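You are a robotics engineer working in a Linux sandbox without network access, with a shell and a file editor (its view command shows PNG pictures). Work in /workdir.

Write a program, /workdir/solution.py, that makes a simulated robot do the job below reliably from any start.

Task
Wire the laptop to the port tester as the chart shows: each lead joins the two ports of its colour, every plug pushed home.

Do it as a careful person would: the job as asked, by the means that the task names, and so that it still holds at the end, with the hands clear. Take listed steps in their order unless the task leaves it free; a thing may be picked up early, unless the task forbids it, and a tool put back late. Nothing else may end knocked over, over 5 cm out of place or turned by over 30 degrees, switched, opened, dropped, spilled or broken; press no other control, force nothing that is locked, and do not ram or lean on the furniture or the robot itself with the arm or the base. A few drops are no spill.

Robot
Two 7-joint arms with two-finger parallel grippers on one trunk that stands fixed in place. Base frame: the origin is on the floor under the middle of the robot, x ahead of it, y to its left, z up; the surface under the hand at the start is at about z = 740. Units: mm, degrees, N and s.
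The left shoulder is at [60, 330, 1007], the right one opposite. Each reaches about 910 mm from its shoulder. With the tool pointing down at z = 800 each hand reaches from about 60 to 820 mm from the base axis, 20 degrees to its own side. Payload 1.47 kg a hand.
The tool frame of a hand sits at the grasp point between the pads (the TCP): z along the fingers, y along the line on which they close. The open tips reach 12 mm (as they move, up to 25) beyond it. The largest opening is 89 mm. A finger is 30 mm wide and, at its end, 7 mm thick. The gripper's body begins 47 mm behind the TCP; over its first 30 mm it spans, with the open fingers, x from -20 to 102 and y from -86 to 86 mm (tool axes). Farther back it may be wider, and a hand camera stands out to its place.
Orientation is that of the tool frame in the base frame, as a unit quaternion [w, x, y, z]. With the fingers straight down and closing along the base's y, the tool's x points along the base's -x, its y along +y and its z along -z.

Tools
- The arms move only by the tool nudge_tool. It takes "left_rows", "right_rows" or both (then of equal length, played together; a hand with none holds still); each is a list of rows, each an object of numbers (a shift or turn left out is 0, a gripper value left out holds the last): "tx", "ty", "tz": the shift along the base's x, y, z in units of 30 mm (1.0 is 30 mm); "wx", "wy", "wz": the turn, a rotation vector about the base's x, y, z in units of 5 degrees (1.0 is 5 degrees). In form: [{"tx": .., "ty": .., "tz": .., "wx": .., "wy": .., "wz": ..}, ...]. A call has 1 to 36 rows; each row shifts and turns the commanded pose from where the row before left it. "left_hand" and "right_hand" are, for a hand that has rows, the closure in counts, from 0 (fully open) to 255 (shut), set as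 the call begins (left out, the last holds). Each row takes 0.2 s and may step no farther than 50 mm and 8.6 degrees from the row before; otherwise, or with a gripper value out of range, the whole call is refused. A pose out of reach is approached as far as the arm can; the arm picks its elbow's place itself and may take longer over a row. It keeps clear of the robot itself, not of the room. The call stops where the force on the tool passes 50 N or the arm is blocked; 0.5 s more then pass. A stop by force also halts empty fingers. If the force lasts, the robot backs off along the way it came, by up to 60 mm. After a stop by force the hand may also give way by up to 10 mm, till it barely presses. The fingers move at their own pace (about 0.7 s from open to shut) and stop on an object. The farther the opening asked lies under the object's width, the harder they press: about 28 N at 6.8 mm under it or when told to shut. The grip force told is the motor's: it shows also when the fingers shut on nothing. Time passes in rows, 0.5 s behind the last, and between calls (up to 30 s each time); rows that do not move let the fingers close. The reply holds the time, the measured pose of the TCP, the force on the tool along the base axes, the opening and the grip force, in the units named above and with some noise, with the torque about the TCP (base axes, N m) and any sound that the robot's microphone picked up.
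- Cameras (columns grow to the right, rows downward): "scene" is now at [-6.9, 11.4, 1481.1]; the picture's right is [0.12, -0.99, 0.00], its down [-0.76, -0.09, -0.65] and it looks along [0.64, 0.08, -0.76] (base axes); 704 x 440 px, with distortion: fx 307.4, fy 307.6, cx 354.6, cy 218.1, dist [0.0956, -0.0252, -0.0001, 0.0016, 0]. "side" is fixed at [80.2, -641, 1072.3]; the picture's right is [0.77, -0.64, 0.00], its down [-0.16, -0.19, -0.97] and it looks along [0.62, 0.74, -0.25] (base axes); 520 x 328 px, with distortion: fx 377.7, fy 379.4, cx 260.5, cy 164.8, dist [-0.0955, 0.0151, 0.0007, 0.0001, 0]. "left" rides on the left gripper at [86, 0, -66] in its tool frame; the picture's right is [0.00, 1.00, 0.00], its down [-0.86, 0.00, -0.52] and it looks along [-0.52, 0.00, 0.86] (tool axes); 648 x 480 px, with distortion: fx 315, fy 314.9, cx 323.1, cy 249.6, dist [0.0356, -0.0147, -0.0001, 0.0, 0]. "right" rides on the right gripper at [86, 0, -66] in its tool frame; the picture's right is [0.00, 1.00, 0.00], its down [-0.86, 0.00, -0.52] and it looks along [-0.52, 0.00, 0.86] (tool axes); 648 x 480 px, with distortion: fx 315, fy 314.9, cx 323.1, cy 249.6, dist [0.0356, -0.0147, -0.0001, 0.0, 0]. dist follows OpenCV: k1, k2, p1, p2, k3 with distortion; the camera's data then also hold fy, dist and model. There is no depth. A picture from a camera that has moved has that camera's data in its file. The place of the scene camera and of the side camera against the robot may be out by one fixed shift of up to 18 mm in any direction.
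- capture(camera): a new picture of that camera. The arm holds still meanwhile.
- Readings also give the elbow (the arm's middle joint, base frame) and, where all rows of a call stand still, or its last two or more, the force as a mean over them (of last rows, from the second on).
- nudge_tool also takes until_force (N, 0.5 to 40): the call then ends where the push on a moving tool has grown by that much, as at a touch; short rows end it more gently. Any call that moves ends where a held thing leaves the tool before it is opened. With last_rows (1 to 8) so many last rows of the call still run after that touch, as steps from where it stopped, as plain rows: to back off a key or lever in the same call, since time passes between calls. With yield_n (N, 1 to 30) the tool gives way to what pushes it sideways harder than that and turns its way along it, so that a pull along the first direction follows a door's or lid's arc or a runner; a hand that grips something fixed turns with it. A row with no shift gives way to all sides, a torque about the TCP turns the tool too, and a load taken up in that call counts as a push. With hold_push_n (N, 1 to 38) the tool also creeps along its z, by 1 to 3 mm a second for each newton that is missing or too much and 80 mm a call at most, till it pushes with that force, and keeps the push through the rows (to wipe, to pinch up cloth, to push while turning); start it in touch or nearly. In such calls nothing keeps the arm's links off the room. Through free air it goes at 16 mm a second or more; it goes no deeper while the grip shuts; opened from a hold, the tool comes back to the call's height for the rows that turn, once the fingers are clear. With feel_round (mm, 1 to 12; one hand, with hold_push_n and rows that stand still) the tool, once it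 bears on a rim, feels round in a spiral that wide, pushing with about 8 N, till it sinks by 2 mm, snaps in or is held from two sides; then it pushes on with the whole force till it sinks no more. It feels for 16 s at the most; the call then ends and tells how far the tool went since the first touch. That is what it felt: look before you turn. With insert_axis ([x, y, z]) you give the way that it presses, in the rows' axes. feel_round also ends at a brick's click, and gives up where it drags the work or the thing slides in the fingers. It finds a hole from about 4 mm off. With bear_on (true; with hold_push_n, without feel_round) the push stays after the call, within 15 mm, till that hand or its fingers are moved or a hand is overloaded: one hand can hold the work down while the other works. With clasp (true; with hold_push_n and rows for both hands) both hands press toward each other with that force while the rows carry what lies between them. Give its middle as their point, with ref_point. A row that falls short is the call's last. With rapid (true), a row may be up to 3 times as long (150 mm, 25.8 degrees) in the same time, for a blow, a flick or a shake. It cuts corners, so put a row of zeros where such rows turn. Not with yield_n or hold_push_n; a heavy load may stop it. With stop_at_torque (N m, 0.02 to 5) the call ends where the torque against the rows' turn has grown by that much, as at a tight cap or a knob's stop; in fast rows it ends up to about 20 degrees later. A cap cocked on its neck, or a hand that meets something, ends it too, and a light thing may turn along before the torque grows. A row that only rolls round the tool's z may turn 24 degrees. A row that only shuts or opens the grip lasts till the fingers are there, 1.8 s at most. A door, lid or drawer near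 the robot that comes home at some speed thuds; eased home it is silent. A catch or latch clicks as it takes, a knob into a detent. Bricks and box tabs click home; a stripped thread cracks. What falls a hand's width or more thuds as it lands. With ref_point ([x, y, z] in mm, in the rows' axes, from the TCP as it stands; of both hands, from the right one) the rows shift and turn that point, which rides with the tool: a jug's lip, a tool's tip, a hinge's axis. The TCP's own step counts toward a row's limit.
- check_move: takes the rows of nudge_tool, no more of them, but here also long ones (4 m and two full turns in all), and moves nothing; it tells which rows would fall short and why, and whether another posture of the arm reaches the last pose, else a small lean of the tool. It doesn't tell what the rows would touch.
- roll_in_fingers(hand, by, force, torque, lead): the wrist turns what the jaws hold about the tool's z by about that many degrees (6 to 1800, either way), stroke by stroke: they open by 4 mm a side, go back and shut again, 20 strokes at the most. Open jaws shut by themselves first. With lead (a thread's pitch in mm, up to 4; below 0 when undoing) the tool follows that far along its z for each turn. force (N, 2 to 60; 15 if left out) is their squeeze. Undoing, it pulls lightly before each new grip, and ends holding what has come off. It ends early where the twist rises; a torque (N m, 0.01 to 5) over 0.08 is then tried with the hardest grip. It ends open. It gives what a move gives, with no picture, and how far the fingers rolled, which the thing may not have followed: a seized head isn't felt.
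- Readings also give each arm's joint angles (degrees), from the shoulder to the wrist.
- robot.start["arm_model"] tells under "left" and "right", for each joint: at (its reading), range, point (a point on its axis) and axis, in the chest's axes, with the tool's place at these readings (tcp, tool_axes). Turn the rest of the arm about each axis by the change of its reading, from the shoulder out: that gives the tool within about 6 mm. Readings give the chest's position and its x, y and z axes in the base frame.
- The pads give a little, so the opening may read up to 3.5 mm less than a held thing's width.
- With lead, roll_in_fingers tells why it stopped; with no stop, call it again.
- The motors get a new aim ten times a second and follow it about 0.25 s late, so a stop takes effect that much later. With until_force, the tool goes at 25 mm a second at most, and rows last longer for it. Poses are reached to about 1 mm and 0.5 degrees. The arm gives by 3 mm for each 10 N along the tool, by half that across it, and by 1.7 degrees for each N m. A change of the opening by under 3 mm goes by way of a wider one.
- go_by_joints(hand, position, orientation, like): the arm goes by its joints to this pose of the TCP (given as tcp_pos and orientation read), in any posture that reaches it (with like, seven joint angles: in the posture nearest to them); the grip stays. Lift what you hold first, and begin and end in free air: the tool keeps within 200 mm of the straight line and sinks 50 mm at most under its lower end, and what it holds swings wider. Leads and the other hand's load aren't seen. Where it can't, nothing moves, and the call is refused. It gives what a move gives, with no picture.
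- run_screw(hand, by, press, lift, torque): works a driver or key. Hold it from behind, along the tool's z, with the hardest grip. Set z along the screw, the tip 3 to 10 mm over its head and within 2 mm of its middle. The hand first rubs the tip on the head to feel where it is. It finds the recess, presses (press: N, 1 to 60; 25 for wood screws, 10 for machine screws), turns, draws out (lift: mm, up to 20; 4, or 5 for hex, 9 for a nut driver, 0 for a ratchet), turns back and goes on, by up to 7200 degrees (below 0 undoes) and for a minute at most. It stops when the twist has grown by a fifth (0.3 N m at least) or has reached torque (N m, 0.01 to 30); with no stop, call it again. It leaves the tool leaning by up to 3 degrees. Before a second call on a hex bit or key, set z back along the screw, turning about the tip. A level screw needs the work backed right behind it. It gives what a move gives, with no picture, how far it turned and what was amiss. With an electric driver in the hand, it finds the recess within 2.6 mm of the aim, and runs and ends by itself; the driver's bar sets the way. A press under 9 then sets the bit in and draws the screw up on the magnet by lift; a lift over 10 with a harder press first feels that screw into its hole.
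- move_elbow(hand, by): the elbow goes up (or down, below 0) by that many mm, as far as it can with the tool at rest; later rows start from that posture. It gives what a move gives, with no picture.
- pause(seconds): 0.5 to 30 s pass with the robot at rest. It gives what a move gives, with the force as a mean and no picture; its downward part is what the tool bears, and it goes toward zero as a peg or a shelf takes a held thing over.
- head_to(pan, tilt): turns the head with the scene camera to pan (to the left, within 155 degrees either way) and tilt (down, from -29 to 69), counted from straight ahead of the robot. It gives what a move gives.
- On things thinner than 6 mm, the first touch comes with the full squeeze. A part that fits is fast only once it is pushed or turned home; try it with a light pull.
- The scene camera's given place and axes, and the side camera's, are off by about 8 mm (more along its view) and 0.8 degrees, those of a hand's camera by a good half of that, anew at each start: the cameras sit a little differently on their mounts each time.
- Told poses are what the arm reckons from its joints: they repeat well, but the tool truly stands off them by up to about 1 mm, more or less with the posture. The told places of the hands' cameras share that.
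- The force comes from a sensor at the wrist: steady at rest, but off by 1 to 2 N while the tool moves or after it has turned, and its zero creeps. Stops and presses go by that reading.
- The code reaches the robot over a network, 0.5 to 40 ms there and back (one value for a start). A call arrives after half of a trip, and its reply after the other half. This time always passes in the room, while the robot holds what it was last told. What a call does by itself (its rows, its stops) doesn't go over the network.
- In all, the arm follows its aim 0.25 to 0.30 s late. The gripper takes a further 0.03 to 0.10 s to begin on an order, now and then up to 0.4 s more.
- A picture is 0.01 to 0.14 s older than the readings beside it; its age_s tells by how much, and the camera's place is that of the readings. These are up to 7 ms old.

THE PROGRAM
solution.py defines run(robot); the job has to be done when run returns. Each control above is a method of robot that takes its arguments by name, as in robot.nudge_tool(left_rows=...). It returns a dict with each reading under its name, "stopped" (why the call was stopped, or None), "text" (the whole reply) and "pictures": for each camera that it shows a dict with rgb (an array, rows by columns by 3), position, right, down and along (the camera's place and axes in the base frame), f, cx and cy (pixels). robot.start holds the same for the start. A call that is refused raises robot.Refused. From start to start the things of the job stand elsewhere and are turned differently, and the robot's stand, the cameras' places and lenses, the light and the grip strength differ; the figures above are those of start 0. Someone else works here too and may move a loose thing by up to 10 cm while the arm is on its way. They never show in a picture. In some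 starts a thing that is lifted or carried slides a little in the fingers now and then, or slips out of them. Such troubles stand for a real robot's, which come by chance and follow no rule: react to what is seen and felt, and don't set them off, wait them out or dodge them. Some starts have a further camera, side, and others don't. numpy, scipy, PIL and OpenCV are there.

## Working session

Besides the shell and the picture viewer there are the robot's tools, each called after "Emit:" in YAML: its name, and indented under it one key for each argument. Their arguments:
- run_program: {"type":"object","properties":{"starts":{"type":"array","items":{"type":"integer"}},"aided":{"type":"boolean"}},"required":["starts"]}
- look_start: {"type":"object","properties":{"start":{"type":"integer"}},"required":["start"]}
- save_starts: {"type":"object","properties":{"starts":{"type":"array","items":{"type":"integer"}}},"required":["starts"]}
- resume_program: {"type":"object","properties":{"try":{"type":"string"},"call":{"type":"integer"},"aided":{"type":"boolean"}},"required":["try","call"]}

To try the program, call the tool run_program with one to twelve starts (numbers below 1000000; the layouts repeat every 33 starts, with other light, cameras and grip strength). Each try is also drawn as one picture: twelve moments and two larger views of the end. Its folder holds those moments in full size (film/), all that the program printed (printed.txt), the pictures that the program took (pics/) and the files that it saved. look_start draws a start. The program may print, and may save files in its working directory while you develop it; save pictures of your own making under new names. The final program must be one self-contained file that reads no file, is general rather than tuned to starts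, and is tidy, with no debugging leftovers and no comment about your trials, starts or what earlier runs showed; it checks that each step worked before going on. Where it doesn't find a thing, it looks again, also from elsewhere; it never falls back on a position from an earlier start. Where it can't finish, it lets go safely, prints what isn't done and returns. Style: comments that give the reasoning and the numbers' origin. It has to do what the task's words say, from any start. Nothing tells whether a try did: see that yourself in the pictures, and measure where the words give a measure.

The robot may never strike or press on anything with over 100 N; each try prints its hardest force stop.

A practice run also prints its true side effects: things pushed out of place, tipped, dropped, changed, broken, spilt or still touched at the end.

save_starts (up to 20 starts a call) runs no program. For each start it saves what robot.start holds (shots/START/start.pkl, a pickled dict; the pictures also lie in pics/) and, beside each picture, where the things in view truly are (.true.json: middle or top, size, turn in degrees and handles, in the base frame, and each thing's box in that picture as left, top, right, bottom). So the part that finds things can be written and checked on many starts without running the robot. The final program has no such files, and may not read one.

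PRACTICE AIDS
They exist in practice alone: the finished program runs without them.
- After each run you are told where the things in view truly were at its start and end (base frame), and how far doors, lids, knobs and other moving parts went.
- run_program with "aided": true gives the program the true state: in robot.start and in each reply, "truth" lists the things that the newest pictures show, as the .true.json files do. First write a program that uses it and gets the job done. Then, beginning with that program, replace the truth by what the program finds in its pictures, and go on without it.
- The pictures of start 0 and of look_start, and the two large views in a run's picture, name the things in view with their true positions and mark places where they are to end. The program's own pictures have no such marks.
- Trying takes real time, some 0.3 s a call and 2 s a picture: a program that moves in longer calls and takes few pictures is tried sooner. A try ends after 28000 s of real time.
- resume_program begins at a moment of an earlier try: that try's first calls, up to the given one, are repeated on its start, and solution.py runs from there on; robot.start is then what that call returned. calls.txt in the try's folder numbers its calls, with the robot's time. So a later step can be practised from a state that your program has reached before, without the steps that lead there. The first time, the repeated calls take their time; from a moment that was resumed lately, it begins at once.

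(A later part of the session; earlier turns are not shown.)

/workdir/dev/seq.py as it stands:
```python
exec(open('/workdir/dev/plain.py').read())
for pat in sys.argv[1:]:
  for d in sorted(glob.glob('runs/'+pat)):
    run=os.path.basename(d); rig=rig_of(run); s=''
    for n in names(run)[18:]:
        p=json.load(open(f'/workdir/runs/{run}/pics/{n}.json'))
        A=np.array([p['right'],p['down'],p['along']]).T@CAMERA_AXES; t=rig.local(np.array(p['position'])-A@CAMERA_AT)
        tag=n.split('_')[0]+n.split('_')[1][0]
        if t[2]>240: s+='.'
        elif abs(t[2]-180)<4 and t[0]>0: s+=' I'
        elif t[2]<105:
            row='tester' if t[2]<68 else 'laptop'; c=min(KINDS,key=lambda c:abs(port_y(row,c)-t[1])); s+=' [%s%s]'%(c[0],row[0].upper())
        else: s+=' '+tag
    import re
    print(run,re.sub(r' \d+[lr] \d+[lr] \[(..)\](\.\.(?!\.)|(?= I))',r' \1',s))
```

View /workdir/view/a.png

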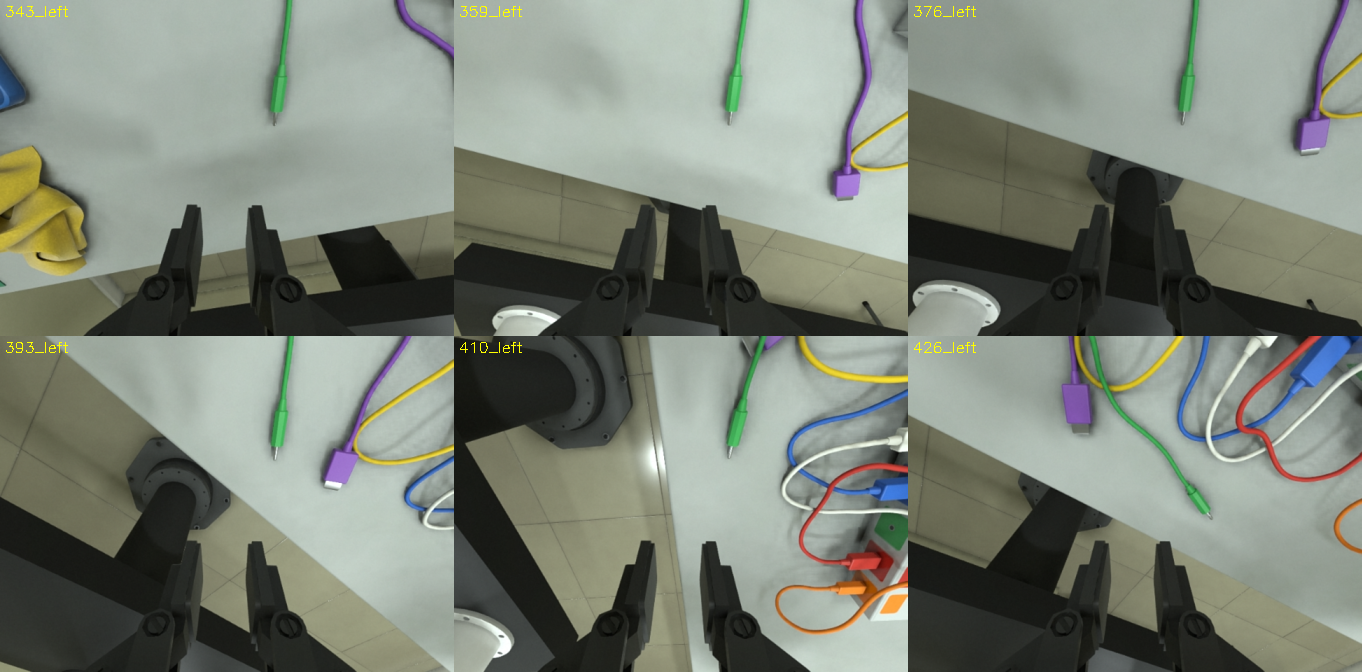

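```bash
cd /workdir && cmp solution.py dev/final_b.py && cat > solution.py <<'E'
def run(robot):
    s = robot.start
    print(s.get("stopped"), s.get("right_tcp_pos"), s.get("right_grip_width"), s.get("right_grip_force"))
    print(s["text"][:700])
E
echo probe in place
```

```text
probe in place
```

Emit:
resume_program:
  try: "038_start161"
  call: 171

```text
start 161: the program ran to its end; ended at 345 s after 0 calls; force stops 0; side effects: none; picture: runs/039_start161/film.png
truly, at the start (base frame, mm): yellow lead middle [591.0, -225.0, 743.0]; yellow plug middle [735.0, -269.0, 746.0], turned -105.0 degrees; yellow plug middle [450.0, -168.0, 746.0], turned -115.0 degrees; blue lead middle [705.0, 380.0, 744.0]; blue plug middle [851.0, 335.0, 746.0], turned -109.0 degrees; blue plug middle [555.0, 401.0, 746.0], turned -92.0 degrees; purple lead middle [631.0, 194.0, 743.0]; purple plug middle [783.0, 192.0, 745.0], turned -90.0 degrees; purple plug middle [480.0, 192.0, 745.0], turned -90.0 degrees; red lead middle [631.0, -388.0, 743.0]; red plug middle [782.0, -406.0, 745.0], turned -97.0 degrees; red plug middle [481.0, -369.0, 745.0], turned -97.0 degrees; white lead middle [717.0, 367.0, 743.0]; white plug middle [866.0, 386.0, 745.0], turned -89.0 degrees; white plug middle [567.0, 355.0, 745.0], turned -93.0 degrees; orange lead middle [670.0, -285.0, 743.0]
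truly, at the end (base frame, mm): yellow lead middle [564.0, 118.0, 767.0]; yellow plug middle [597.0, 73.0, 765.0], turned -90.0 degrees; yellow plug middle [677.0, 136.0, 806.0], turned 90.0 degrees; blue lead middle [564.0, 50.0, 773.0]; blue plug middle [598.0, -11.0, 766.0], turned -90.0 degrees; blue plug middle [678.0, 94.0, 805.0], turned 90.0 degrees; purple lead middle [511.0, 31.0, 747.0]; purple plug middle [514.0, -112.0, 745.0], turned -161.0 degrees; purple plug middle [596.0, 115.0, 766.0], turned 90.0 degrees; red lead middle [631.0, -388.0, 743.0]; red plug middle [782.0, -406.0, 745.0], turned -97.0 degrees; red plug middle [481.0, -369.0, 745.0], turned -97.0 degrees; white lead middle [717.0, 367.0, 743.0]; white plug middle [866.0, 386.0, 745.0], turned -89.0 degrees; white plug middle [567.0, 355.0, 745.0], turned -93.0 degrees; orange lead middle [670.0, -285.0, 743.0]
stopped in row 9 (right hand): the held thing left the tool; the commanded pose is now the measured one [536.1, 2.7, 879.9] 0.0 22.5
clock: 344.8
left_tcp_pos: [399.9, 560.4, 1019.0]
left_orientation: [0.001, 0.985, -0.173, 0.0]
left_contact_force: [0.5, -0.2, -1.8]
left_moment: [0.06, 0.01, -0.14]
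left_grip_width: 0.0
left_grip_force: 22.7
left_joint angles: [-16.9, -13.4, -15.6, 121.9, -3.7, 71.2, -50.8]
left_elbow: [37.8, 337.9, 1303.9]
right_tcp_pos: [536.1, 2.7, 879.9]
right_orientation: [-0.002, 0.283, 0.959, 0.0]
right_contact_force: [-0.7, 2.1, 0.0]
right_moment: [-0.21, -0.06, -0.01]
right_grip_width: 0.0
right_grip_force: 22.5
right_joint angles: [2.3, 32.0, 39.9, 96.1, -22.7, 60.5, -97.8]
right_elbow: [247.9, -288.9, 1234.0]
right joints allow a turn about the tool's z of: [290.0, -90.0]
chest position: [0.1, 0
```

```bash
cd /workdir && cp dev/final_b.py solution.py && for d in runs/038_*; do cmp solution.py $d/solution.py || echo DIFF $d; done; python -m py_compile solution.py && echo "restored, same as tried: $(wc -l < solution.py) lines"; grep -nE "open\(['\"]|truth|imwrite|pickle|np\.(load|save)" solution.py; python dev/seq.py '038_*'
```

```text
restored, same as tried: 1737 lines
038_start157  yL yT bL bT rT rL oT oL 267l 269l.. gL gT wT wL pT pL I I I
038_start158  gL gT yL yT bL bT rT 245r 247r [rL] [rL].. oT oL pT pL 363l 365l [wT] [wT].. wL I I I
038_start159  pT pL bL bT wT wL rT rL oT oL 319l 321l.. gL gT 383r 385r.. yL yT I I I
038_start160  bL bT wT wL rT rL pT pL oT oL 317l 319l.. gL gT 380r 382r.. yL 423l 425l.. yT I I I
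038_start161  yL 092r 094r [yT] [yT].. bL bT pT 199r 201r.... pL wT wL rT rL oT oL 385l 388l.. gL 427r 429r.. 444l 446l [gT] [gT] I I I
038_start162  061r 063r [yL] [yL].. yT bL bT wT wL rT 251r 253r.. 269l 271l [rL] [rL].. oT oL 341l 343l.. 357l 359l.. 374l 376l.. 391l 393l.. 408l 410l.. 424l 426l.. pT pL 489r 491r [gL] [gL].. gT I I I
038_start163  bL bT rT rL oT oL 218l 220l.. gL gT wT wL pT 356l 358l.. pL 396r 398r.. yL 439r 441r.. 456r 458r [yT] [yT] I I I
038_start164  061r 063r.. gL gT yL yT pT 211l 213l [pL] [pL].. bL bT wT wL rT rL oT oL I I I
038_start165  yL 092r 094r 096r 098r.... 117r 119r yT bL bT pT pL wT 270r 272r 274r 276r.... 292r 294r.... 307r 309r............ [wT] I I I.. 366r 369r [wL] [wL].. rT rL oT oL 483l 485l [gL] [gL].. gT I I I
038_start166  yL yT bL bT pT pL wT wL rT rL oT oL 365r 367r.. gL gT I I I
038_start167  gL gT yL yT bL 194l 197l.. bT pT pL wT wL rT rL oT oL I I I
038_start170  gL gT 115l 117l [bL] [bL].. bT wT wL pT pL oT oL rT rL 365l 367l.... 379r 382r.. yL 422l 424l.. 438r 440r.. 454r 456r 458r 460r.... 476r 478r.. yT I I I
```

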